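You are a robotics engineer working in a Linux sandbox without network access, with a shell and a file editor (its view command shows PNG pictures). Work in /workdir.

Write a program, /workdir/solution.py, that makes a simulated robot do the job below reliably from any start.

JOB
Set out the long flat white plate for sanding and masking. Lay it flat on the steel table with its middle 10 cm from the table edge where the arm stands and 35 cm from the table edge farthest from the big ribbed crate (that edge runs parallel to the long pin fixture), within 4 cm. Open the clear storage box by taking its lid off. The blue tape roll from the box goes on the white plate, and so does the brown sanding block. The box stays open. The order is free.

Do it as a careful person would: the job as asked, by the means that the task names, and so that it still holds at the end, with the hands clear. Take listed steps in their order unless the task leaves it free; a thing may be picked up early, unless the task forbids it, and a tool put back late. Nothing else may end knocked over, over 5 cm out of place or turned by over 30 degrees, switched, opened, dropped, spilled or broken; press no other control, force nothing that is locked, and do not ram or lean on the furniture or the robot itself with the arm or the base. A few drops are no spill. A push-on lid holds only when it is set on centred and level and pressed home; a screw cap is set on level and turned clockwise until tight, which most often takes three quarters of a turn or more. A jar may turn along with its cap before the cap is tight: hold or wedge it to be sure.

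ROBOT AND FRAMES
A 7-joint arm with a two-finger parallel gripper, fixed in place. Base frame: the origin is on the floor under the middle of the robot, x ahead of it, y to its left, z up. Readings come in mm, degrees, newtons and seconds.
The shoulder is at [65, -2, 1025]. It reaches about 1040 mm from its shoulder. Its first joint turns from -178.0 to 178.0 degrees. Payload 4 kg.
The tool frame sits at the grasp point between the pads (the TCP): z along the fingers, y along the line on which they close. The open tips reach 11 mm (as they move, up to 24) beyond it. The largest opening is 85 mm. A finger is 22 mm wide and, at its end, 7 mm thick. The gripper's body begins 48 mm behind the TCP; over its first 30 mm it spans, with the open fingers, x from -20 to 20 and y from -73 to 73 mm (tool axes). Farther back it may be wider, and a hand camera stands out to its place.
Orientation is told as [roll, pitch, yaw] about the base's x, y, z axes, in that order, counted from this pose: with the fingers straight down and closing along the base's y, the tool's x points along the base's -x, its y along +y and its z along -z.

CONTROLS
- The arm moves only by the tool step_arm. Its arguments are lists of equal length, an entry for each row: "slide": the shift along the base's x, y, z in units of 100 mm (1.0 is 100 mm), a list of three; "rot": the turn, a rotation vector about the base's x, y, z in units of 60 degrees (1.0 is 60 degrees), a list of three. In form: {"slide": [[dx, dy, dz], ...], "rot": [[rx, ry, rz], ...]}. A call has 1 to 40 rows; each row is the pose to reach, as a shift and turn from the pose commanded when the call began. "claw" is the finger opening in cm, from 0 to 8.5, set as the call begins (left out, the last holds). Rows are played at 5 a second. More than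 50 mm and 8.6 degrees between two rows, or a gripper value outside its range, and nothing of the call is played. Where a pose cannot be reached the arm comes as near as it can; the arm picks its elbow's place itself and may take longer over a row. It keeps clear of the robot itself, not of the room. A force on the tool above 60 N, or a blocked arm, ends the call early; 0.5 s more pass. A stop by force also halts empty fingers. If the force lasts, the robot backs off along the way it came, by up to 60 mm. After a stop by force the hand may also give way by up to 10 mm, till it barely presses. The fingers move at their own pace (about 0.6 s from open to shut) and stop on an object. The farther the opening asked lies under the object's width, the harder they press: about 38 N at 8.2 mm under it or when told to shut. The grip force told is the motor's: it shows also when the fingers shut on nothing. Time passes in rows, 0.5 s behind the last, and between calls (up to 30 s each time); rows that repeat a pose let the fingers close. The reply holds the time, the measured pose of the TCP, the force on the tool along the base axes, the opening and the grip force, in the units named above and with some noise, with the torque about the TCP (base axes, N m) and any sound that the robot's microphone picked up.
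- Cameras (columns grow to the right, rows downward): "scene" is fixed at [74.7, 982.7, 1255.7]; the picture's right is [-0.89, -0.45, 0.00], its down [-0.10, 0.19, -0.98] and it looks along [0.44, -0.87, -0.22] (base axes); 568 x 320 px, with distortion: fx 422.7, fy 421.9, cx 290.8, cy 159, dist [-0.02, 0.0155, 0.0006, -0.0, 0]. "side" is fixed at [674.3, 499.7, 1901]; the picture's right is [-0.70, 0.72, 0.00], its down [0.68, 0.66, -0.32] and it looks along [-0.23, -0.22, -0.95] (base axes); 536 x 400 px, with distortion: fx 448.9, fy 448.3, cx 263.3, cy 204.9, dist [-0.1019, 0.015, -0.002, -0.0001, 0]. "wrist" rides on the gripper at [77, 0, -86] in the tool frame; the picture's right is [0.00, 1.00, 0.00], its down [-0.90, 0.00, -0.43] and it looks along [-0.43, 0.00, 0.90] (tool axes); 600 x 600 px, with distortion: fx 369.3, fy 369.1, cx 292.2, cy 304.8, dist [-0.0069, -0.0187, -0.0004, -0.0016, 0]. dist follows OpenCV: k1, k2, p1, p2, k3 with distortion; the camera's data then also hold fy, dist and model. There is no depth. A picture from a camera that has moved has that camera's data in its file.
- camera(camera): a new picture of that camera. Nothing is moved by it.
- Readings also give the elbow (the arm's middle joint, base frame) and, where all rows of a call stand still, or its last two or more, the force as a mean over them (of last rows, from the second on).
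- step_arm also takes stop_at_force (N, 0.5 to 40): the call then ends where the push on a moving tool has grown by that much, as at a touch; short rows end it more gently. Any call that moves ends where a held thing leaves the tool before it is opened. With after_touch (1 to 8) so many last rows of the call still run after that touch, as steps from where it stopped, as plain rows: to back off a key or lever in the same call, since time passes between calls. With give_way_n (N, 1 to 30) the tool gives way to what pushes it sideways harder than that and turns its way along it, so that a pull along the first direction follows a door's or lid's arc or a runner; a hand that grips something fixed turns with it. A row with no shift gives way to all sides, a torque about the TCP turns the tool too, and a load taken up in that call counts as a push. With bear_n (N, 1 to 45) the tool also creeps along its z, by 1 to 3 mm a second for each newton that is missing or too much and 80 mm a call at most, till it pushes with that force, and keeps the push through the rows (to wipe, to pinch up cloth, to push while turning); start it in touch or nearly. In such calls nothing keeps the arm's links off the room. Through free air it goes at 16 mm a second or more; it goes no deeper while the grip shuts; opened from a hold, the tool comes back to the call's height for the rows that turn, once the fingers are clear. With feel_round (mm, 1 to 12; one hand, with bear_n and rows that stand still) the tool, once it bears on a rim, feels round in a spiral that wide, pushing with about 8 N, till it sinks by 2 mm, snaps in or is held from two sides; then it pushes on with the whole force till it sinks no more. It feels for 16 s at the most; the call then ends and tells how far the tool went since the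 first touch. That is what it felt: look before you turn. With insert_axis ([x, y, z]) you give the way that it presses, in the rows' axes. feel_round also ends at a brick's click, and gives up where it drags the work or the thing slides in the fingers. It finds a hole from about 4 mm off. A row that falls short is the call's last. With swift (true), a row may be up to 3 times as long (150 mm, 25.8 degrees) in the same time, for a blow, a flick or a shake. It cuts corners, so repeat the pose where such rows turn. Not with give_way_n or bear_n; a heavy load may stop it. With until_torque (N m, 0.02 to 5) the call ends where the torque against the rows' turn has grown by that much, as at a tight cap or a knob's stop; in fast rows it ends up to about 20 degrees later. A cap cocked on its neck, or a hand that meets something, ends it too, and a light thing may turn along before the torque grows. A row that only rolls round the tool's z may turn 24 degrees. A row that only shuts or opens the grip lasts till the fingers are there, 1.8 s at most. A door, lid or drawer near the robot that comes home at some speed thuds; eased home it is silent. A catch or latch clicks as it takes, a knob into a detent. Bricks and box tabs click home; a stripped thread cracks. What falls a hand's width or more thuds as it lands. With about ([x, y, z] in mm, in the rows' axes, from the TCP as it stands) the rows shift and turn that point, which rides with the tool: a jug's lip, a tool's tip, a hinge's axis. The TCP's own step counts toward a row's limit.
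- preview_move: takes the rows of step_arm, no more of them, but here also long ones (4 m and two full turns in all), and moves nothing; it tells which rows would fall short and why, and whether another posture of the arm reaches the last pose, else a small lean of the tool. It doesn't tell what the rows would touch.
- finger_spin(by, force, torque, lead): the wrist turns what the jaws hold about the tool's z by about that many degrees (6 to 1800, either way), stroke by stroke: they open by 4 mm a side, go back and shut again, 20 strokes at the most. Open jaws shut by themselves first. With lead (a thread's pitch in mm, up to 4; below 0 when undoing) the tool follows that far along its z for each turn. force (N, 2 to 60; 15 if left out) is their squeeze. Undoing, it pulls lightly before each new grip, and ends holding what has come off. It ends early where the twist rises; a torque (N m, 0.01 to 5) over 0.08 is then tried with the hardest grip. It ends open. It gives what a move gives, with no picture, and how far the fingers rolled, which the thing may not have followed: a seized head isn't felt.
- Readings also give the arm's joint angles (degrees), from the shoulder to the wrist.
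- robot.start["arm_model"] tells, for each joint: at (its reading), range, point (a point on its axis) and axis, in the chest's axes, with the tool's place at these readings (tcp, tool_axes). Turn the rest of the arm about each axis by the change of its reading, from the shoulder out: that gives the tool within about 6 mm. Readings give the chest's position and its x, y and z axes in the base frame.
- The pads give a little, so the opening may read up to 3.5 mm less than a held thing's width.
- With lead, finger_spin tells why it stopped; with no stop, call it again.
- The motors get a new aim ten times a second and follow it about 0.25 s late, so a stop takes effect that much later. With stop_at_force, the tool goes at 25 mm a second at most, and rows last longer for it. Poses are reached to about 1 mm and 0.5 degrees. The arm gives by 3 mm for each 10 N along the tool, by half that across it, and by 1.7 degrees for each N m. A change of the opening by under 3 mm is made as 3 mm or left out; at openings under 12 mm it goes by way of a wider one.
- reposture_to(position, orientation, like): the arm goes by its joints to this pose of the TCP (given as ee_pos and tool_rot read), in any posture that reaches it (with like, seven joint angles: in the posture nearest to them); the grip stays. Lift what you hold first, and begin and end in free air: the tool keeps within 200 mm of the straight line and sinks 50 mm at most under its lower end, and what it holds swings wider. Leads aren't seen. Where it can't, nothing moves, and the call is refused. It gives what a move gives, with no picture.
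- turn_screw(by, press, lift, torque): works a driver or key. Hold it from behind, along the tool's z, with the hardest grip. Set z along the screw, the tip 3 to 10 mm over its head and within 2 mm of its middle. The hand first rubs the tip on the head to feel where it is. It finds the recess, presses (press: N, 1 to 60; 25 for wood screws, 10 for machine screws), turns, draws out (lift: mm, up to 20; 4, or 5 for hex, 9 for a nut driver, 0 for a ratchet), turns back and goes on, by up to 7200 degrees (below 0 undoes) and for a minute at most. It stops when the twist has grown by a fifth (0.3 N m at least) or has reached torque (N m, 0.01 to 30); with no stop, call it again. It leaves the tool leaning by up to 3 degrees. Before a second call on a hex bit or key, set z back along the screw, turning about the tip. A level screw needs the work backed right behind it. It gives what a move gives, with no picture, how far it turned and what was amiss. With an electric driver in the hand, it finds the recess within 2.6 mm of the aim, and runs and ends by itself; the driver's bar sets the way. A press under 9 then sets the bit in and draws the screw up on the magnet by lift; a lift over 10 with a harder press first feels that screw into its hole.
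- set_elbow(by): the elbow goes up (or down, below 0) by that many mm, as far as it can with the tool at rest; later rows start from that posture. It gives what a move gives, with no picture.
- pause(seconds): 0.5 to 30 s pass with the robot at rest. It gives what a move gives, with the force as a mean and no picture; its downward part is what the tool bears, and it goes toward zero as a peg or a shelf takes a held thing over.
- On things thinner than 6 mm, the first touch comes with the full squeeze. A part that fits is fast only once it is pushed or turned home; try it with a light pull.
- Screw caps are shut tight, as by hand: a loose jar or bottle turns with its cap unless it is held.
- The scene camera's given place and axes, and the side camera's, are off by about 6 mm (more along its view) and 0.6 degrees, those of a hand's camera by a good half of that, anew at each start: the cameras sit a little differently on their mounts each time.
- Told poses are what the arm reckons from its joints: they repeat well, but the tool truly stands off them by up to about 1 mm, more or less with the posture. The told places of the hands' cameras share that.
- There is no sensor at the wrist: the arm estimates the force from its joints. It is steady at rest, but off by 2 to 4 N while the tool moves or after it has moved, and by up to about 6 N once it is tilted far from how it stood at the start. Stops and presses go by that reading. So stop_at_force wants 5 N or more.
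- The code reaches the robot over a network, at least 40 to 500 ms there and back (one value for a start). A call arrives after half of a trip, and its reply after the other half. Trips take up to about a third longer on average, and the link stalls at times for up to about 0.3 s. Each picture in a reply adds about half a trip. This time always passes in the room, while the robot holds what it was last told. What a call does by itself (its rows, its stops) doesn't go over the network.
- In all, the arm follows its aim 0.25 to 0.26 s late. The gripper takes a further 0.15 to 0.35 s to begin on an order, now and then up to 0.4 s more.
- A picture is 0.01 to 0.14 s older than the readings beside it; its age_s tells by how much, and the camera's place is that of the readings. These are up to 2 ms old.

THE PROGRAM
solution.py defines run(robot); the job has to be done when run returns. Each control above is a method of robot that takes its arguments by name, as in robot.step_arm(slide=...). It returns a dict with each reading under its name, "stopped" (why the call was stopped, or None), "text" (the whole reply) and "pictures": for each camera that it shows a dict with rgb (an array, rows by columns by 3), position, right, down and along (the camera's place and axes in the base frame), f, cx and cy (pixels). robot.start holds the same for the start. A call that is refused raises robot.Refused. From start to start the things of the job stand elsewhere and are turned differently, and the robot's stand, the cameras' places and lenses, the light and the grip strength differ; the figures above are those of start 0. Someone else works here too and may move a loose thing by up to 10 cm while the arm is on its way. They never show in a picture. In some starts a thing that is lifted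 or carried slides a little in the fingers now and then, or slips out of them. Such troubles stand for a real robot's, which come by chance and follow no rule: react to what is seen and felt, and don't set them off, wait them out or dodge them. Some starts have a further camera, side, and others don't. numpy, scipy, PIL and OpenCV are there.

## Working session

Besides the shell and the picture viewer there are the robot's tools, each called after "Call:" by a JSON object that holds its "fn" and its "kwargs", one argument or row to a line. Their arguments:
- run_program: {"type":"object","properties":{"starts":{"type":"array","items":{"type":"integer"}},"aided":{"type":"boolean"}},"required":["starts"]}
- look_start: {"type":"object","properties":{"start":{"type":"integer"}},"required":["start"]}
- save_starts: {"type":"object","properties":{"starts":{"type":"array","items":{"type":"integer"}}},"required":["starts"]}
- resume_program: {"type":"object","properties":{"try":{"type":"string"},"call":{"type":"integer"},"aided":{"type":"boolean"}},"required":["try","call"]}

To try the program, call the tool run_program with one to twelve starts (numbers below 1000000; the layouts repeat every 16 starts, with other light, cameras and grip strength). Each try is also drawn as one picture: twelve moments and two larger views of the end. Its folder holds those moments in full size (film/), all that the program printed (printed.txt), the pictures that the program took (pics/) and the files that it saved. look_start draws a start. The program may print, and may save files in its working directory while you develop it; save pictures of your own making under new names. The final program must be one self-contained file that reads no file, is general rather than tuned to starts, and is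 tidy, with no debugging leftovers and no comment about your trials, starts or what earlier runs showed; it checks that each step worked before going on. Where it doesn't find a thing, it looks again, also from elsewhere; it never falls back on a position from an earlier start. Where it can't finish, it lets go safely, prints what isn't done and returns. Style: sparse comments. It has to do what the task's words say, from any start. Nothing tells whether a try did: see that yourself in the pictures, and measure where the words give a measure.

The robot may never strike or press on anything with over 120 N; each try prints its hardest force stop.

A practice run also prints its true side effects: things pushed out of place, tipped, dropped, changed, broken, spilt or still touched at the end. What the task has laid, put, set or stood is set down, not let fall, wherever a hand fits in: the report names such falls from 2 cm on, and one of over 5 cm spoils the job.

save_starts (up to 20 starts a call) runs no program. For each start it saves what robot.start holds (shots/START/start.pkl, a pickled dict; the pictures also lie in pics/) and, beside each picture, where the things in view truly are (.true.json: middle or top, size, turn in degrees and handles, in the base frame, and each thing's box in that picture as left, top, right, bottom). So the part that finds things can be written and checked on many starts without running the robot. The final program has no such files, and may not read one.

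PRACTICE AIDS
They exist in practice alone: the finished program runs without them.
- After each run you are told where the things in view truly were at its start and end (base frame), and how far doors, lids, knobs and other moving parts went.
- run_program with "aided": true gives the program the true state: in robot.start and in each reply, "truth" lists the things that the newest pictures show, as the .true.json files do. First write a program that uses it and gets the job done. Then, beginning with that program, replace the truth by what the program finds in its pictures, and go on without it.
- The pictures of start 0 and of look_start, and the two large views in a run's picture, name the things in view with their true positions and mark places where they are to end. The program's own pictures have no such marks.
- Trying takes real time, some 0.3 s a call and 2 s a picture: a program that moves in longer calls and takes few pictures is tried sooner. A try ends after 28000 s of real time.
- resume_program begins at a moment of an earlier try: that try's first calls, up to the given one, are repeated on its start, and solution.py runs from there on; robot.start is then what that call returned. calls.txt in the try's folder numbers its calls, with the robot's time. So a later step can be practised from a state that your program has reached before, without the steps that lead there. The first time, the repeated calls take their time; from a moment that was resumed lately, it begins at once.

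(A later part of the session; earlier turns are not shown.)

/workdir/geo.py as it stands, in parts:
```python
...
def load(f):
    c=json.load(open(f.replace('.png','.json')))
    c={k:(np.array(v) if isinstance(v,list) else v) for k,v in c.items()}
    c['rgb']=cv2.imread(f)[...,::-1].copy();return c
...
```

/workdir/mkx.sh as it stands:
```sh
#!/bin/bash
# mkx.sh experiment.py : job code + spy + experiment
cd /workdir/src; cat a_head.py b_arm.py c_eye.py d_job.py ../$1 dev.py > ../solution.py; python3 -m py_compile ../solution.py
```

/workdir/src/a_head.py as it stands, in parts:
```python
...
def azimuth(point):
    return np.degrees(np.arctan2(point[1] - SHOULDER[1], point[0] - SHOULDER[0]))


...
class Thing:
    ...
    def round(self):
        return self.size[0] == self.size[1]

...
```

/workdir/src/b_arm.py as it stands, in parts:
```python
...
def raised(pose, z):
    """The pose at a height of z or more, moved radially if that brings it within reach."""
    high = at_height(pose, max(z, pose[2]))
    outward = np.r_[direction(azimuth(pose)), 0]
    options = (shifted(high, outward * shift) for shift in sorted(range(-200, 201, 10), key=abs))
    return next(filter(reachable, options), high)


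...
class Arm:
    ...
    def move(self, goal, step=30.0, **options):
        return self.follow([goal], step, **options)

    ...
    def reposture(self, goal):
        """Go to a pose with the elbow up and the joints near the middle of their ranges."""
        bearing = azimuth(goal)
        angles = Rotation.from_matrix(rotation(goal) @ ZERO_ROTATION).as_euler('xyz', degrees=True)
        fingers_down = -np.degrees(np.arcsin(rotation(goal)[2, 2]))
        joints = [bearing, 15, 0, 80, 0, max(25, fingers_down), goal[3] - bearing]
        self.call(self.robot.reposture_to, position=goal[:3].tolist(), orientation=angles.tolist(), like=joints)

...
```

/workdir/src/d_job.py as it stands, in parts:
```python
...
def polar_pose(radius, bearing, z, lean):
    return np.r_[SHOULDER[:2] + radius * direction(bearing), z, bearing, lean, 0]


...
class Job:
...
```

Call:
{"fn": "run_program", "kwargs": {
  "starts": [32,33,34,35,38,39,42,44],
  "aided": true
}}

```text
start 32: the program ran to its end; ended at 422 s after 196 calls; force stops 0; side effects: none; picture: runs/033_start32/film.png
truly, at the start (base frame, mm): flat white plate middle [620.0, 206.0, 1038.0], turned 180.0 degrees; bare table strip top [370.0, 245.0, 900.0], turned 180.0 degrees; clear storage box middle [642.0, 211.0, 963.0], turned -174.0 degrees; tape roll middle [651.0, 319.0, 990.0], turned 180.0 degrees; sanding block middle [360.0, 226.0, 933.0], turned 180.0 degrees; steel parts dish middle [360.0, 226.0, 921.0], turned 180.0 degrees; storage box lid middle [642.0, 211.0, 1026.0], turned -174.0 degrees; label roll middle [676.0, 130.0, 960.0], turned -174.0 degrees; sealed pack of bushes middle [642.0, 211.0, 947.0], turned -174.0 degrees; sealed pack of bushes middle [631.0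, 318.0, 941.0], turned -174.0 degrees
truly, at the end (base frame, mm): flat white plate middle [343.0, 502.0, 903.0], turned -115.0 degrees; bare table strip top [370.0, 245.0, 900.0], turned 180.0 degrees; clear storage box middle [643.0, 211.0, 963.0], turned -174.0 degrees; tape roll middle [406.0, 640.0, 918.0], turned 170.0 degrees; sanding block middle [312.0, 435.0, 921.0], turned -115.0 degrees; steel parts dish middle [360.0, 225.0, 921.0], turned 180.0 degrees; storage box lid middle [623.0, 506.0, 971.0], turned 112.0 degrees; sealed pack of bushes middle [631.0, 318.0, 941.0], turned -174.0 degrees; sealed pack of bushes middle [643.0, 211.0, 947.0], turned -174.0 degrees
Interrupted: EMULATED the held thing left the tool
Interrupted: stopped in row 8: the held thing left the tool; the commanded pose is now the measured one
Interrupted: EMULATED the held thing left the tool
Interrupted: EMULATED the held thing left the tool
Done.

start 33: the program ran to its end; ended at 401 s after 218 calls; force stops 0; side effects: none; picture: runs/033_start33/film.png
truly, at the start (base frame, mm): flat white plate middle [620.0, 232.0, 1038.0], turned 180.0 degrees; bare table strip top [370.0, 295.0, 900.0], turned 180.0 degrees; clear storage box middle [642.0, 237.0, 963.0], turned -174.0 degrees; tape roll middle [651.0, 345.0, 990.0], turned 180.0 degrees; sanding block middle [360.0, 252.0, 933.0], turned 180.0 degrees; steel parts dish middle [360.0, 252.0, 921.0], turned 180.0 degrees; storage box lid middle [642.0, 237.0, 1026.0], turned -174.0 degrees
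truly, at the end (base frame, mm): flat white plate middle [342.0, 554.0, 903.0], turned -59.0 degrees; bare table strip top [370.0, 295.0, 900.0], turned 180.0 degrees; clear storage box middle [643.0, 237.0, 963.0], turned -174.0 degrees; tape roll middle [313.0, 605.0, 918.0], turned -170.0 degrees; sanding block middle [381.0, 491.0, 921.0], turned -59.0 degrees; steel parts dish middle [360.0, 252.0, 921.0], turned -179.0 degrees; sealed pack of bushes middle [631.0, 344.0, 941.0], turned -174.0 degrees; sealed pack of bushes middle [643.0, 237.0, 947.0], turned -174.0 degrees; storage box lid middle [617.0, 675.0, 908.0], turned -161.0 degrees
Interrupted: EMULATED the held thing left the tool
Interrupted: EMULATED the held thing left the tool
Interrupted: EMULATED the held thing left the tool
Done.

start 34: the program ran to its end; ended at 408 s after 204 calls; force stops 0; side effects: white plate was dropped, not set down; flat white plate was let fall 11 cm into its place; picture: runs/033_start34/film.png
truly, at the start (base frame, mm): flat white plate middle [620.0, 282.0, 1038.0], turned 180.0 degrees; bare table strip top [370.0, 295.0, 900.0], turned 180.0 degrees; clear storage box middle [642.0, 287.0, 963.0], turned -174.0 degrees; tape roll middle [651.0, 395.0, 990.0], turned 180.0 degrees; sanding block middle [360.0, 302.0, 933.0], turned 180.0 degrees; steel parts dish middle [360.0, 302.0, 921.0], turned 180.0 degrees; storage box lid middle [642.0, 287.0, 1026.0], turned -174.0 degrees; sealed pack of bushes middle [642.0, 287.0, 947.0], turned -174.0 degrees; label roll middle [676.0, 206.0, 960.0], turned -174.0 degrees; sealed pack of bushes middle [631.0, 394.0, 941.0], turned -174.0 degrees
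truly, at the end (base frame, mm): flat white plate middle [341.0, 549.0, 903.0], turned -55.0 degrees; bare table strip top [370.0, 295.0, 900.0], turned 180.0 degrees; clear storage box middle [643.0, 287.0, 963.0], turned -174.0 degrees; tape roll middle [308.0, 597.0, 918.0], turned -170.0 degrees; sanding block middle [383.0, 487.0, 921.0], turned -55.0 degrees; steel parts dish middle [360.0, 303.0, 921.0], turned 180.0 degrees; sealed pack of bushes middle [631.0, 394.0, 941.0], turned -174.0 degrees; storage box lid middle [466.0, 708.0, 908.0], turned -153.0 degrees; sealed pack of bushes middle [643.0, 287.0, 947.0], turned -174.0 degrees; label roll middle [677.0, 206.0, 961.0], turned -174.0 degrees
Interrupted: EMULATED the held thing left the tool
Interrupted: stopped in row 10: the held thing left the tool; the commanded pose is now the measured one
Interrupted: EMULATED the held thing left the tool
Interrupted: EMULATED the held thing left the tool
Done.

start 35: the program ran to its end; ended at 353 s after 176 calls; force stops 0; side effects: none; picture: runs/033_start35/film.png
truly, at the start (base frame, mm): flat white plate middle [664.0, 180.0, 1038.0], turned -180.0 degrees; bare table strip top [370.0, 345.0, 900.0], turned 180.0 degrees; clear storage box middle [686.0, 185.0, 963.0], turned -174.0 degrees; tape roll middle [695.0, 294.0, 990.0], turned -180.0 degrees; sanding block middle [404.0, 200.0, 933.0], turned -180.0 degrees; steel parts dish middle [404.0, 200.0, 921.0], turned -180.0 degrees; storage box lid middle [686.0, 185.0, 1026.0], turned -174.0 degrees; sealed pack of bushes middle [686.0, 185.0, 947.0], turned -174.0 degrees; label roll middle [720.0, 104.0, 960.0], turned -174.0 degrees; sealed pack of bushes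 middle [674.0, 292.0, 941.0], turned -174.0 degrees
truly, at the end (base frame, mm): flat white plate middle [343.0, 604.0, 903.0], turned -90.0 degrees; bare table strip top [370.0, 345.0, 900.0], turned 180.0 degrees; clear storage box middle [687.0, 185.0, 963.0], turned -174.0 degrees; tape roll middle [344.0, 663.0, 918.0], turned -174.0 degrees; sanding block middle [345.0, 530.0, 921.0], turned -90.0 degrees; steel parts dish middle [404.0, 199.0, 921.0], turned -180.0 degrees; storage box lid middle [577.0, 639.0, 908.0], turned -153.0 degrees; sealed pack of bushes middle [675.0, 292.0, 941.0], turned -174.0 degrees
Interrupted: EMULATED the held thing left the tool
Interrupted: EMULATED the held thing left the tool
Interrupted: EMULATED the held thing left the tool
Done.

start 38: the program ran to its end; ended at 334 s after 170 calls; force stops 0; side effects: clear box/cap was dropped, not set down; white plate was dropped, not set down; picture: runs/033_start38/film.png
truly, at the start (base frame, mm): flat white plate middle [620.0, 120.0, 1038.0], turned 180.0 degrees; bare table strip top [370.0, 245.0, 900.0], turned 180.0 degrees; clear storage box middle [642.0, 125.0, 963.0], turned -174.0 degrees; tape roll middle [651.0, 233.0, 990.0], turned 180.0 degrees; sanding block middle [360.0, 140.0, 933.0], turned 180.0 degrees; steel parts dish middle [360.0, 140.0, 921.0], turned 180.0 degrees; storage box lid middle [642.0, 125.0, 1026.0], turned -174.0 degrees; label roll middle [676.0, 44.0, 960.0], turned -174.0 degrees
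truly, at the end (base frame, mm): flat white plate middle [341.0, 505.0, 903.0], turned -90.0 degrees; bare table strip top [370.0, 245.0, 900.0], turned 180.0 degrees; clear storage box middle [643.0, 124.0, 963.0], turned -174.0 degrees; tape roll middle [340.0, 564.0, 918.0], turned -172.0 degrees; sanding block middle [340.0, 432.0, 921.0], turned -90.0 degrees; steel parts dish middle [360.0, 140.0, 921.0], turned 180.0 degrees; storage box lid middle [527.0, 560.0, 908.0], turned -174.0 degrees; sealed pack of bushes middle [631.0, 231.0, 941.0], turned -174.0 degrees
Interrupted: EMULATED the held thing left the tool
Interrupted: EMULATED the held thing left the tool
Interrupted: EMULATED the held thing left the tool
Done.

start 39: the program ran to its end; ended at 458 s after 216 calls; force stops 0; side effects: none; picture: runs/033_start39/film.png
truly, at the start (base frame, mm): flat white plate middle [567.0, 180.0, 1038.0], turned -180.0 degrees; bare table strip top [370.0, 345.0, 900.0], turned 180.0 degrees; clear storage box middle [589.0, 185.0, 963.0], turned -174.0 degrees; tape roll middle [598.0, 294.0, 990.0], turned -180.0 degrees; sanding block middle [307.0, 200.0, 933.0], turned -180.0 degrees; storage box lid middle [589.0, 185.0, 1026.0], turned -174.0 degrees; sealed pack of bushes middle [589.0, 185.0, 947.0], turned -174.0 degrees; steel parts dish middle [307.0, 200.0, 921.0], turned -180.0 degrees; label roll middle [623.0, 104.0, 960.0], turned -174.0 degrees; sealed pack of bushes middle [578.0, 292.0, 941.0], turned -174.0 degrees
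truly, at the end (base frame, mm): flat white plate middle [341.0, 601.0, 903.0], turned -89.0 degrees; bare table strip top [370.0, 345.0, 900.0], turned 180.0 degrees; clear storage box middle [590.0, 185.0, 963.0], turned -174.0 degrees; tape roll middle [340.0, 659.0, 918.0], turned -170.0 degrees; sanding block middle [341.0, 526.0, 921.0], turned -89.0 degrees; steel parts dish middle [307.0, 200.0, 921.0], turned 180.0 degrees; sealed pack of bushes middle [578.0, 292.0, 941.0], turned -174.0 degrees; storage box lid middle [617.0, 650.0, 908.0], turned -159.0 degrees; sealed pack of bushes middle [590.0, 186.0, 947.0], turned -174.0 degrees
Interrupted: EMULATED the held thing left the tool
Interrupted: stopped in row 12: the held thing left the tool; the commanded pose is now the measured one
Interrupted: EMULATED the held thing left the tool
Interrupted: EMULATED the held thing left the tool
Done.

start 42: the program ran to its end; ended at 329 s after 165 calls; force stops 0; side effects: white plate was dropped, not set down; clear box/cap was dropped, not set down; picture: runs/033_start42/film.png
truly, at the start (base frame, mm): flat white plate middle [738.0, 130.0, 1038.0], turned 180.0 degrees; bare table strip top [420.0, 295.0, 900.0], turned 180.0 degrees; clear storage box middle [760.0, 135.0, 963.0], turned -174.0 degrees; tape roll middle [769.0, 243.0, 990.0], turned 180.0 degrees; sanding block middle [478.0, 150.0, 933.0], turned 180.0 degrees; steel parts dish middle [478.0, 150.0, 921.0], turned 180.0 degrees; storage box lid middle [760.0, 135.0, 1026.0], turned -174.0 degrees
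truly, at the end (base frame, mm): flat white plate middle [393.0, 555.0, 903.0], turned -90.0 degrees; bare table strip top [420.0, 295.0, 900.0], turned 180.0 degrees; clear storage box middle [763.0, 135.0, 963.0], turned -174.0 degrees; tape roll middle [393.0, 615.0, 918.0], turned -176.0 degrees; sanding block middle [396.0, 481.0, 921.0], turned -90.0 degrees; storage box lid middle [621.0, 543.0, 908.0], turned 176.0 degrees; steel parts dish middle [478.0, 156.0, 921.0], turned -175.0 degrees
Interrupted: EMULATED the held thing left the tool
Interrupted: EMULATED the held thing left the tool
Interrupted: EMULATED the held thing left the tool
Done.

start 44: the program ran to its end; ended at 52 s after 56 calls; force stops 0; side effects: none; picture: runs/033_start44/film.png
truly, at the start (base frame, mm): flat white plate middle [620.0, 215.0, 1038.0], turned 180.0 degrees; bare table strip top [370.0, 345.0, 900.0], turned 180.0 degrees; clear storage box middle [642.0, 220.0, 963.0], turned -174.0 degrees; tape roll middle [651.0, 328.0, 990.0], turned 180.0 degrees; sanding block middle [360.0, 235.0, 933.0], turned 180.0 degrees; steel parts dish middle [360.0, 235.0, 921.0], turned 180.0 degrees
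truly, at the end (base frame, mm): flat white plate middle [620.0, 215.0, 1038.0], turned 180.0 degrees; bare table strip top [370.0, 345.0, 900.0], turned 180.0 degrees; clear storage box middle [642.0, 220.0, 963.0], turned -174.0 degrees; tape roll middle [651.0, 328.0, 990.0], turned 180.0 degrees; sanding block middle [360.0, 235.0, 933.0], turned 180.0 degrees
Interrupted: a move was refused: it found no way there; nothing moved
Interrupted: a move was refused: it found no way there; nothing moved
Interrupted: a move was refused: it found no way there; nothing moved
Interrupted: a move was refused: it found no way there; nothing moved
Interrupted: a move was refused: it found no way there; nothing moved
Interrupted: a move was refused: it found no way there; nothing moved
Interrupted: a move was refused: it found no way there; nothing moved
Interrupted: a move was refused: it found no way there; nothing moved
Not done: laying the plate out; taking the lid off; putting the tape roll on the plate; putting the sanding block on the plate
```

```bash
cd /workdir && head -12 runs/033_start44/trace.txt | grep -v TRUE | cut -c1-200; python3 - <<'EOF'
import pickle,glob
for f in sorted(glob.glob('/workdir/shots/*/start.pkl'))[:40]:
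    s=pickle.load(open(f,'rb'));print(f.split('/')[-2],[round(v) for v in s['ee_pos']],[round(v) for v in s['tool_rot']],[round(v) for v in s['joint angles']],end=' | ')
EOF
echo; cat falls.py
```

```text
drops {'plate': 317, 'lid': 190, 'sanding block': 286}
1 stand_off:1153 step_ 2 t 1.1 [117.1, 357.4, 1210.3] [0, 0, 0] F [-0.2, 1.2, -0.5] w 85.1 q [80, 8, 0, 68, 0, 104, 99]  
2 stand_off:1154 step_ 3 t 2.4 [117.0, 357.4, 1209.9] [0, 0, 0] F [-0.3, 1.0, -0.2] w 85.1 q [80, 8, 0, 68, 0, 104, 99]  
REFUSED stand_off:1155 reposture_to it found no way there; nothing moved
3 <lambda>:1174 step_ 7 t 4.8 [117.2, 358.1, 1254.8] [0, 0, 0] F [-0.6, -1.1, -0.1] w 85.1 q [80, 10, -1, 56, 0, 114, 99]  
4 stand_off:1153 step_ 1 t 5.8 [117.1, 357.9, 1254.9] [0, 0, 0] F [-0.6, -1.2, -0.1] w 85.1 q [80, 10, -1, 56, 0, 114, 99]  
5 stand_off:1154 step_ 3 t 7.1 [117.2, 358.0, 1254.9] [0, 0, 0] F [-0.6, -1.1, -0.1] w 85.1 q [80, 10, -1, 56, 0, 114, 99]  
0 [176, 333, 1168] [0, 0, 0] [71, 5, 0, 78, 0, 96, 110] | 1 [368, -79, 1225] [0, 0, 0] [2, 2, 17, 72, -1, 106, -165] | 10 [365, 92, 1168] [0, 0, 0] [-53, 18, -93, 82, 18, 99, 142] | 100 [335, -172, 1193] [0, 0, 0] [-1, 1, 33, 78, -1, 100, -146] | 1004 [260, 271, 1168] [0, 0, 0] [53, 3, 0, 81, 0, 96, 127] | 1005 [364, -98, 1189] [0, 0, 0] [0, 1, 18, 80, 0, 100, -161] | 101 [300, 227, 1241] [0, 0, 0] [43, 5, 0, 66, 0, 110, 137] | 102 [166, 337, 1168] [0, 0, 0] [75, 6, 3, 78, 0, 96, 108] | 103 [134, 352, 1168] [0, 0, 0] [78, 6, 0, 77, 0, 96, 102] | 11 [347, 145, 1251] [0, 0, 0] [15, 4, -13, 64, 1, 112, 152] | 12 [274, 259, 1169] [0, 0, 0] [50, 3, 0, 81, 0, 96, 130] | 123456 [430, 162, 1197] [0, 0, 0] [5, 15, -28, 62, 7, 104, 150] | 13 [219, 306, 1168] [0, 0, 0] [62, 4, 0, 80, 0, 96, 118] | 14 [372, -52, 1215] [0, 0, 0] [5, 1, 15, 74, 0, 105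, -170] | 15 [376, -11, 1168] [0, 0, 0] [106, -27, 70, 85, 26, 103, 148] | 16 [147, 346, 1208] [0, 0, 0] [92, 7, 19, 70, -2, 104, 107] | 17 [373, -52, 1168] [0, 0, 0] [-127, -32, -67, 82, -30, 108, -127] | 18 [252, 279, 1208] [0, 0, 0] [60, 4, 5, 72, 0, 103, 125] | 19 [376, 19, 1189] [0, 0, 0] [114, -28, 68, 81, 28, 108, 141] | 2 [376, 27, 1168] [0, 0, 0] [-62, 25, -102, 82, 25, 102, 144] | 20 [340, 161, 1261] [0, 0, 0] [25, 5, -6, 62, 1, 114, 150] | 20006 [245, 285, 1168] [0, 0, 0] [57, 4, 0, 80, 0, 96, 123] | 20007 [215, 309, 1193] [0, 0, 0] [64, 5, 1, 74, 0, 101, 117] | 21 [391, 242, 1168] [0, 0, 0] [32, 14, -6, 68, 2, 98, 142] | 3 [369, -75, 1169] [0, 0, 0] [-129, -28, -71, 82, -27, 106, -128] | 37 [243, 287, 1169] [0, 0, 0] [60, 4, 3, 80, 0, 96, 123] | 4 [205, 315, 1168] [0, 0, 0] [66, 5, 1, 79, 0, 96, 115] | 5 [374, 42, 1168] [0, 0, 0] [109, -20, 75, 85, 20, 100, 148] | 500008 [365, 279, 1168] [0, 0, 0] [41, 14, -1, 68, 0, 98, 137] | 500009 [386, 250, 1198] [0, 0, 0] [35, 15, -3, 62, 1, 104, 142] | 6 [405, 184, 1205] [0, 0, 0] [14, 13, -20, 64, 5, 104, 148] | 7 [372, 56, 1168] [0, 0, 0] [-57, 24, -100, 82, 24, 102, 141] | 777777 [244, 287, 1196] [0, 0, 0] [62, 4, 6, 75, 0, 101, 123] | 8 [266, 265, 1169] [0, 0, 0] [51, 3, -1, 81, 0, 96, 128] | 9 [358, 117, 1208] [0, 0, 0] [122, -12, 84, 76, 12, 105, 145] | 999999 [281, 249, 1168] [0, 0, 0] [48, 3, 0, 81, 0, 96, 132] | 
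import sys,re,glob
for d in sorted(glob.glob('runs/%s_*'%sys.argv[1])):
    L=open(d+'/trace.txt').read().split('\n');print(d)
    for i,l in enumerate(L):
        if 'left the tool' in l:
            m=re.search(r'^(\d+) (\S+).*? t \S+ (\[.*?\])',l)
            nxt=[x.strip()[5:] for x in L[i+1:i+4] if 'TRUE' in x][:2]
            print('  ',m.group(1),m.group(2),m.group(3),'EMU' if 'EMU' in l else 'REAL','|'.join(nxt).replace(', ',','))
```

```bash
cd /workdir && python3 falls.py 033 | cut -c1-170 | grep -v -E "^runs/033_start44" ; python3 falls.py 030 | grep -v runs | cut -c1-120; cat > exp.py <<'EOF'
def run(robot):
    job = Job(robot); arm = job.arm
    arm.move(raised(arm.pose, 1210), 40)
    for args in [(480, azimuth(arm.pose), 1300, 24), (480, azimuth(arm.pose), 1300, 24), (480, 76, 1300, 24), (560, 66, 1330, 32), (480, 81, 1300, 24), (480, 90, 1300, 24), (480, 40, 1300, 24), (480, 81, 1300, 24)]:
        try:
            arm.reposture(polar_pose(*args)); print(args, 'ok', arm.reading['time'], arm.reading['joint angles'])
        except Trouble as t: print(args, t)
    print([j['range'] for j in robot.start['arm_model']['joints']] if 'joints' in robot.start['arm_model'] else robot.start['arm_model'])
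EOF
./mkx.sh exp.py
```

```text
runs/033_start32
   33 transfer:983 [397.0, 444.6, 1000.5] EMU flat white plate (397.0,435.0,903.0) -147.0 0|sanding block (360.0,225.0,933.0) 180.0 4
   54 transfer:983 [344.2, 500.7, 935.0] REAL flat white plate (349.0,492.0,903.0) -121.0 0
   99 lift_lid:1049 [524.8, 403.8, 1203.6] EMU storage box lid (623.0,506.0,971.0) 112.0 35
   151 transfer:982 [358.2, 226.2, 992.8] EMU sanding block (360.0,225.0,934.0) 179.0 3
runs/033_start33
   33 transfer:983 [414.1, 469.5, 1022.1] EMU flat white plate (452.0,426.0,932.0) -108.0 7
   101 lift_lid:1048 [526.7, 225.8, 1200.2] EMU storage box lid (626.0,235.0,1026.0) -173.0 0
   173 transfer:983 [373.0, 399.0, 990.5] EMU sanding block (361.0,377.0,939.0) -109.0 24
runs/033_start34
   33 transfer:983 [387.3, 503.5, 986.4] EMU flat white plate (414.0,483.0,932.0) -84.0 7
   60 transfer:983 [340.1, 548.4, 1017.1] REAL flat white plate (353.0,560.0,903.0) -54.0 0
   106 lift_lid:1050 [447.7, 668.9, 1100.9] EMU storage box lid (448.0,699.0,908.0) -153.0 0
   165 transfer:983 [364.6, 334.7, 991.6] EMU sanding block (359.0,303.0,934.0) 179.0 4
runs/033_start35
   33 transfer:983 [555.9, 317.2, 1065.6] EMU flat white plate (649.0,200.0,1038.0) -175.0 0
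   78 lift_lid:1049 [526.2, 599.3, 1203.3] EMU storage box lid (520.0,628.0,912.0) -153.0 1
   137 transfer:983 [372.5, 375.0, 960.2] EMU sanding block (369.0,334.0,920.0) -138.0 2
   139 <lambda>:1174 [372.3, 374.5, 972.8] REAL sanding block (370.0,333.0,919.0) -138.0 7
runs/033_start38
   33 transfer:983 [424.3, 389.7, 1000.5] EMU flat white plate (454.0,347.0,929.0) -127.0 7
   84 lift_lid:1049 [553.9, 565.8, 1202.6] EMU storage box lid (527.0,560.0,908.0) -174.0 0
   131 transfer:983 [342.0, 415.9, 960.9] EMU sanding block (353.0,365.0,921.0) -115.0 0
   133 <lambda>:1174 [342.1, 414.4, 975.9] REAL 
runs/033_start39
   33 transfer:983 [447.3, 400.2, 1070.4] EMU flat white plate (479.0,339.0,1038.0) -144.0 0
   54 transfer:983 [356.5, 569.0, 936.1] REAL flat white plate (374.0,536.0,903.0) -103.0 0
   99 lift_lid:1049 [518.3, 527.1, 1203.3] EMU storage box lid (605.0,453.0,992.0) -154.0 23
   177 transfer:983 [329.7, 433.1, 960.3] EMU sanding block (315.0,374.0,921.0) -132.0 0
   179 <lambda>:1174 [330.8, 430.6, 979.2] REAL sanding block (315.0,372.0,921.0) -132.0 0
runs/033_start42
   33 transfer:983 [539.3, 369.0, 1022.5] EMU flat white plate (541.0,368.0,903.0) -152.0 180|sanding block (478.0,156.0,933.0) -175.0 8
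   79 lift_lid:1050 [556.1, 565.8, 1082.5] EMU storage box lid (621.0,543.0,908.0) 176.0 0
   126 transfer:983 [410.1, 425.8, 959.9] EMU sanding block (393.0,376.0,921.0) -117.0 0
   33 transfer:986 [446.8, 390.4, 1066.8] EMU flat white plate (427.0,407.0,903.0) -148.0 0
   33 transfer:986 [439.1, 437.9, 1044.7] EMU flat white plate (438.0,437.0,931.0) -101.0 7
   33 transfer:986 [564.0, 333.5, 1067.2] EMU flat white plate (553.0,349.0,903.0) -145.0 0|sanding block (479.0,150.0,9
   33 transfer:986 [471.4, 286.3, 1044.6] EMU flat white plate (467.0,289.0,927.0) -134.0 7
   33 transfer:986 [473.0, 398.5, 1070.6] EMU flat white plate (438.0,408.0,932.0) -100.0 173|sanding block (360.0,252.0
   33 transfer:986 [499.4, 399.5, 1071.5] EMU flat white plate (433.0,449.0,934.0) -109.0 8|sanding block (361.0,300.0,9
   33 transfer:986 [504.6, 382.7, 1066.2] EMU flat white plate (505.0,385.0,929.0) -138.0 8
   33 transfer:986 [441.6, 468.2, 977.7] EMU flat white plate (443.0,468.0,903.0) -108.0 0
   33 transfer:986 [436.1, 370.8, 1022.6] EMU flat white plate (436.0,369.0,928.0) -121.0 7
   33 transfer:986 [526.3, 311.7, 1053.3] EMU flat white plate (509.0,328.0,903.0) -140.0 0|sanding block (424.0,83.0,93
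```

Call:
{"fn": "run_program", "kwargs": {
  "starts": [44],
  "aided": true
}}

```text
start 44: the program ran to its end; ended at 12 s after 9 calls; force stops 0; side effects: none; picture: runs/034_start44/film.png
truly, at the start (base frame, mm): flat white plate middle [620.0, 215.0, 1038.0], turned 180.0 degrees; bare table strip top [370.0, 345.0, 900.0], turned 180.0 degrees; clear storage box middle [642.0, 220.0, 963.0], turned -174.0 degrees; tape roll middle [651.0, 328.0, 990.0], turned 180.0 degrees; sanding block middle [360.0, 235.0, 933.0], turned 180.0 degrees; steel parts dish middle [360.0, 235.0, 921.0], turned 180.0 degrees
truly, at the end (base frame, mm): flat white plate middle [620.0, 215.0, 1038.0], turned 180.0 degrees; bare table strip top [370.0, 345.0, 900.0], turned 180.0 degrees; clear storage box middle [642.0, 220.0, 963.0], turned -174.0 degrees; tape roll middle [651.0, 328.0, 990.0], turned 180.0 degrees; sanding block middle [360.0, 235.0, 933.0], turned 180.0 degrees; storage box lid middle [642.0, 220.0, 1026.0], turned -174.0 degrees; steel parts dish middle [360.0, 235.0, 921.0], turned 180.0 degrees; sealed pack of bushes middle [631.0, 327.0, 941.0], turned -174.0 degrees; sealed pack of bushes middle [642.0, 220.0, 947.0], turned -174.0 degrees
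(480, np.float64(80.93100052348868), 1300, 24) a move was refused: it found no way there; nothing moved
(480, np.float64(80.93100052348868), 1300, 24) a move was refused: it found no way there; nothing moved
(480, 76, 1300, 24) ok 7.5 [81.7, 10.2, 8.4, 52.5, -2.3, 93.5, 1.9]
(560, 66, 1330, 32) ok 9.3 [76.8, 18.2, 21.9, 40.0, -11.1, 91.0, 4.9]
(480, 81, 1300, 24) a move was refused: it found no way there; nothing moved
(480, 90, 1300, 24) a move was refused: it found no way there; nothing moved
(480, 40, 1300, 24) ok 12.1 [47.0, 9.8, 10.3, 53.2, -3.1, 93.0, 2.0]
(480, 81, 1300, 24) a move was refused: it found no way there; nothing moved
{'at': [80.73, 6.88, 0.1, 76.84, -0.07, 96.42, 99.44], 'range': [[-175.0, 175.0], [-126.0, 126.0], [-175.0, 175.0], [2.0, 145.0], [-175.0, 175.0], [-117.0, 117.0], [-175.0, 175.0]], 'point': [[60.0, 0.0, -128.4], [65.3, -0.9, 0.0], [75.7, 23.0, 208.9], [73.4, 48.9, 417.7], [100.8, 254.3, 440.5], [117.8, 358.3, 452.1], [117.4, 357.9, 284.7]], 'axis': [[0.0, 0.0, 1.0], [-0.987, 0.161, 0.0], [-0.0193, -0.1182, -0.9928], [-0.9867, 0.1627, -0.0002], [-0.1617, -0.9808, -0.1094], [-0.9867, 0.1625, 0.0011], [0.0015, 0.0023, 1.0]], 'slides': [False, False, False, False, False, False, False], 'tcp': [117.2, 357.6, 142.6], 'tool_axes': [[-1.0, -0.0015, 0.0015], [-0.0015, 1.0, -0.0022], [-0.0015, -0.0023, -1.0]]}
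```

```bash
cd /workdir && ls && wc -l src/*.py && cat src/a_head.py src/b_arm.py
```

```text
__pycache__
ds.py
e1.py
e2.py
e3.py
e4.py
e5.py
e6.py
e7.py
e8.py
ed.py
ev.py
exp.py
falls.py
geo.py
k1.py
kin.py
ks.py
lib0.py
mk.sh
mkd.sh
mkx.sh
mont.py
pics
plan_test.py
pv.py
reach.py
runs
sd.sh
shots
sm.sh
solution.py
src
src_old
src_old2
src_old3
start0
summ.py
summ2.py
t1.py
t10.py
t11.py
t12.py
t2.py
t3.py
t4.py
t5.py
t6.py
t7.py
t8.py
t9.py
tq.sh
tr.sh
tz.sh
v
x1.py
x2.py
  145 src/a_head.py
   17 src/aided.py
  161 src/b_arm.py
  357 src/c_eye.py
  549 src/d_job.py
   90 src/dev.py
 1319 total
"""Lay the white plate out, open the storage box, and put the tape roll and the sanding block on the plate.

Lengths are in mm and angles in degrees. A pose is [x, y, z, heading, lean, roll]: the heading points from
the fingers to the hand camera, the lean tips the fingers that way, and the roll tips them sideways.
"""
from contextlib import suppress
from dataclasses import dataclass, replace
from functools import cache
from itertools import chain, islice, product
from typing import NamedTuple

import cv2
import numpy as np
from scipy.ndimage import map_coordinates
from scipy.optimize import minimize
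from scipy.spatial.transform import Rotation

TABLE_Z = 900.0
TABLE = (570.0, 960.0, 0.0)  # the part of the top that is free of fixtures
GOAL = (100.0, 350.0)  # from the near edge and from the edge farthest from the crate

PLATE = (460.0, 76.0, 6.0)
LID = (378.0, 224.0, 17.0)
BOX = (353.0, 207.0, 126.0)
TAPE = (74.0, 74.0, 24.0)
BLOCK = (110.0, 62.0, 30.0)
DISH = (150.0, 150.0, 42.0)
LID_TOP = TABLE_Z + 135
LID_OVERHANG = 11.0  # beyond the box's wall
NAMES = {TABLE: 'table', PLATE: 'plate', LID: 'lid', BOX: 'box', TAPE: 'tape roll', BLOCK: 'sanding block',
         DISH: 'dish'}

SHOULDER = np.array([60.0, 0.0, 1025.0])
UPPER_ARM, FOREARM, HAND = 420.0, 314.0, 309.5
OPEN = 85.0
CAMERA_PLACE = np.array([76.5, 0.0, -85.7])
CAMERA_AIM = np.array([-0.29, 0.0, 0.957])
UP = np.array([0.0, 0.0, 1.0])
FLIP = np.diag([1.0, -1.0, -1.0])
ZERO_ROTATION = np.diag([-1.0, 1.0, -1.0])


class Trouble(Exception):
    """A step did not work out."""


class Crowded(Trouble):
    """A thing lies where the hand has no room to take it."""


def wrap(angle, period=360.0):
    return (angle + period / 2) % period - period / 2


def direction(angle):
    return np.array([np.cos(np.radians(angle)), np.sin(np.radians(angle))])


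def azimuth(point):
    return np.degrees(np.arctan2(point[1] - SHOULDER[1], point[0] - SHOULDER[0]))


def facing(angle, wanted, period=180.0):
    """The equivalent of an angle that lies nearest to the wanted one."""
    return wanted + wrap(angle - wanted, period)


@dataclass
class Thing:
    """A block or disc, placed by the middle of its top. Its length lies along the angle."""
    xy: np.ndarray
    top: float
    angle: float
    size: tuple
    slope: float = 0.0
    bank: float = 0.0

    @property
    def centre(self):
        return np.r_[self.xy, self.top]

    @property
    def frame(self):
        return Rotation.from_euler('ZYX', [self.angle, -self.slope, self.bank], degrees=True).as_matrix()

    @property
    def axes(self):
        return np.array([direction(self.angle), direction(self.angle + 90)])

    @property
    def round(self):
        return self.size[0] == self.size[1]

    @property
    def level(self):
        return replace(self, slope=0.0, bank=0.0)

    @property
    def tilt(self):
        return np.hypot(self.slope, self.bank)

    @property
    def peak(self):
        return self.top + np.abs(self.frame[2, :2]) @ self.size[:2] / 2

    @property
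    def bottom(self):
        return self.top - self.size[2]

    def moved(self, shift):
        return replace(self, xy=self.xy + shift[:2], top=self.top + shift[2])

    def local(self, points):
        return (np.asarray(points)[..., :2] - self.xy) @ self.axes.T

    def world(self, points):
        return np.asarray(points) @ self.axes + self.xy

    def distance(self, points):
        """Horizontal distance from the outline, below 0 inside it."""
        local = self.local(points)
        if self.round:
            return np.linalg.norm(local, axis=-1) - self.size[0] / 2
        beyond = np.abs(local) - np.array(self.size[:2]) / 2
        return np.linalg.norm(np.maximum(beyond, 0), axis=-1) + np.minimum(beyond.max(axis=-1), 0)

    def height(self, points):
        """The height of the top's plane above points, within the heights that the top has."""
        normal = self.frame[:, 2]
        rise = -(np.asarray(points)[..., :2] - self.xy) @ normal[:2] / normal[2]
        return np.minimum(self.top + rise, self.peak)

    def extent(self, axis):
        return np.abs(self.axes @ axis) @ self.size[:2] / 2

    def gap(self, other):
        """The least horizontal room between two things."""
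        if other.round:
            return self.distance(other.xy) - other.size[0] / 2
        if self.round:
            return other.gap(self)
        return np.max([np.abs((self.xy - other.xy) @ axis) - self.extent(axis) - other.extent(axis)
                       for axis in (*self.axes, *other.axes)], axis=0)


def rotation(pose):
    return Rotation.from_euler('ZXY', [pose[3], pose[5], -pose[4]], degrees=True).as_matrix() @ FLIP


def as_pose(position, matrix):
    heading, roll, lean = Rotation.from_matrix(matrix @ FLIP).as_euler('ZXY', degrees=True)
    return np.r_[position, facing(heading, azimuth(position), 360), -lean, roll]


def tilted(pose, thing):
    """A pose that was planned for a level thing, tipped along with that thing."""
    tip = thing.frame @ thing.level.frame.T
    return as_pose(thing.centre + tip @ (pose[:3] - thing.centre), tip @ rotation(pose))


def shifted(pose, offset):
    return np.r_[pose[:3] + offset, pose[3:]]


def drawn_back(pose, distance):
    return shifted(pose, rotation(pose)[:, 2] * -distance)


def at_height(pose, z):
    return np.r_[pose[:2], z, pose[3:]]


def tip_length(opening):
    return np.interp(opening, [0, 20, 40, 60, 76, 85], [24.2, 23.8, 22, 18.5, 14.5, 11])


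@cache
def hand_points(opening):
    """Points all through the fingers, their links, the gripper's body and its camera, in the tool frame."""
    half, tip = opening / 2, tip_length(opening)
    parts = (((-11, 11), (half, half + 9), (tip - 12, tip)), ((-11, 11), (half, half + 18), (tip - 30, tip - 12)),
             ((-15, 15), (half, half + 30), (-48, tip - 30)), ((-20, 20), (0, 73), (-78, -48)),
             ((-40, 40), (0, 42), (-150, -80)), ((40, 97), (0, 28), (-130, -84)))
    points = np.array([point for part in parts for point in product(
        *(np.linspace(low, high, int((high - low) / 9) + 2) for low, high in part))])
    return np.vstack([points, points * [1, -1, 1]])


def reachable(pose):
    """Whether the arm gets there with its elbow up, its wrist bent and some range to spare."""
    fingers = rotation(pose)[:, 2]
    wrist = pose[:3] - HAND * fingers - SHOULDER
    span = np.linalg.norm(wrist)
    if not 255 < span < 722 or np.hypot(*wrist[:2]) < 130 or abs(pose[3] - azimuth(pose)) > 150:
        return False
    line = wrist / span
    rise = UP - line * line[2]
    along = (UPPER_ARM ** 2 - FOREARM ** 2 + span ** 2) / (2 * span)
    elbow = line * along + rise / np.linalg.norm(rise) * np.sqrt(UPPER_ARM ** 2 - along ** 2)
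    return np.cos(np.radians(111)) < (wrist - elbow) @ fingers / FOREARM < np.cos(np.radians(13))


def raised(pose, z):
    """The pose at a height of z or more, moved radially if that brings it within reach."""
    high = at_height(pose, max(z, pose[2]))
    outward = np.r_[direction(azimuth(pose)), 0]
    options = (shifted(high, outward * shift) for shift in sorted(range(-200, 201, 10), key=abs))
    return next(filter(reachable, options), high)


def viewpoint(target, distance, heading=None):
    """A pose whose camera sees the target above the fingers, as steeply as reach allows."""
    heading = azimuth(target) if heading is None else heading
    for scale in (1, 0.85, 0.7):
        for lean in sorted(range(-10, 70, 4), key=lambda value: abs(value - 20)):
            pose = np.array([0, 0, 0, heading, lean, 0], float)
            pose[:3] = target - rotation(pose) @ (CAMERA_PLACE + CAMERA_AIM * distance * scale)
            if reachable(pose):
                return pose
    raise Trouble('no viewpoint within reach')


class Arm:
    def __init__(self, robot):
        self.robot = robot
        self.reading = robot.start
        self.clear_z = LID_TOP + 65

    @property
    def pose(self):
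        matrix = Rotation.from_euler('xyz', self.reading['tool_rot'], degrees=True).as_matrix() @ ZERO_ROTATION
        return as_pose(np.array(self.reading['ee_pos'], float), matrix)

    @property
    def opening(self):
        return self.reading['grip_width']

    def call(self, control, **arguments):
        """Run a control. True if it ended at a touch that was asked for."""
        try:
            self.reading = control(**arguments)
        except self.robot.Refused as refusal:
            raise Trouble(f'a move was refused: {refusal}') from refusal
        reason = self.reading['stopped']
        if reason and 'as much as was asked' not in reason:
            raise Trouble(reason)
        return bool(reason)

    def play(self, poses, **options):
        start = self.pose
        turns = [Rotation.from_matrix(rotation(pose) @ rotation(start).T).as_rotvec(degrees=True) for pose in poses]
        touched = self.call(self.robot.step_arm, slide=[((pose[:3] - start[:3]) / 100).tolist() for pose in poses],
                            rot=[(turn / 60).tolist() for turn in turns], **options)
        if not touched and np.linalg.norm(self.pose[:3] - poses[-1][:3]) > 12:
            raise Trouble('the arm fell short of a pose')
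        return touched

    def follow(self, path, step=30.0, **options):
        """Go through poses at an even pace, with a gentle start and end."""
        path = np.array([self.pose, *path])
        changes = np.diff(path, axis=0)
        rows = np.maximum(np.linalg.norm(changes[:, :3], axis=1) / step, np.abs(changes[:, 3:]).sum(axis=1) / 5.5)
        marks = np.r_[0, np.cumsum(rows + 1e-6)]
        count = int(marks[-1]) + 1
        shares = np.arange(1, count + 1) / count
        if count > 3 and 'stop_at_force' not in options:
            shares = np.r_[0.3 / count, shares[:-1], 1 - 0.3 / count, 1]
        poses = np.array([np.interp(shares * marks[-1], marks, column) for column in path.T]).T
        return any(self.play(poses[first:first + 36], **options) for first in range(0, len(poses), 36))

    def move(self, goal, step=30.0, **options):
        return self.follow([goal], step, **options)

    def feel(self, goal, force=6.0):
        """Go slowly toward a pose. True if something was touched on the way."""
        return self.move(goal, step=4.0, stop_at_force=force)

    def reposture(self, goal):
        """Go to a pose with the elbow up and the joints near the middle of their ranges."""
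        bearing = azimuth(goal)
        angles = Rotation.from_matrix(rotation(goal) @ ZERO_ROTATION).as_euler('xyz', degrees=True)
        fingers_down = -np.degrees(np.arcsin(rotation(goal)[2, 2]))
        joints = [bearing, 15, 0, 80, 0, max(25, fingers_down), goal[3] - bearing]
        self.call(self.robot.reposture_to, position=goal[:3].tolist(), orientation=angles.tolist(), like=joints)

    def approach(self, goal):
        """Go to a pose close to things, touching none of them."""
        if self.move(goal, step=10.0, stop_at_force=10.0):
            raise Trouble('the hand met something on its way')

    def travel(self, goal):
        """Go to a pose by way of a height that clears what stands on the table."""
        if self.pose[2] < self.clear_z - 3:
            self.move(raised(self.pose, self.clear_z), 40)
        self.move(raised(goal, self.clear_z), 40)
        if goal[2] < self.clear_z:
            self.approach(goal)

    def grip(self, opening):
        self.play([self.pose] * 3, claw=opening / 10)

    def picture(self):
        self.call(self.robot.pause, seconds=0.5)
        return self.robot.camera(camera='wrist')['pictures']['wrist']
```

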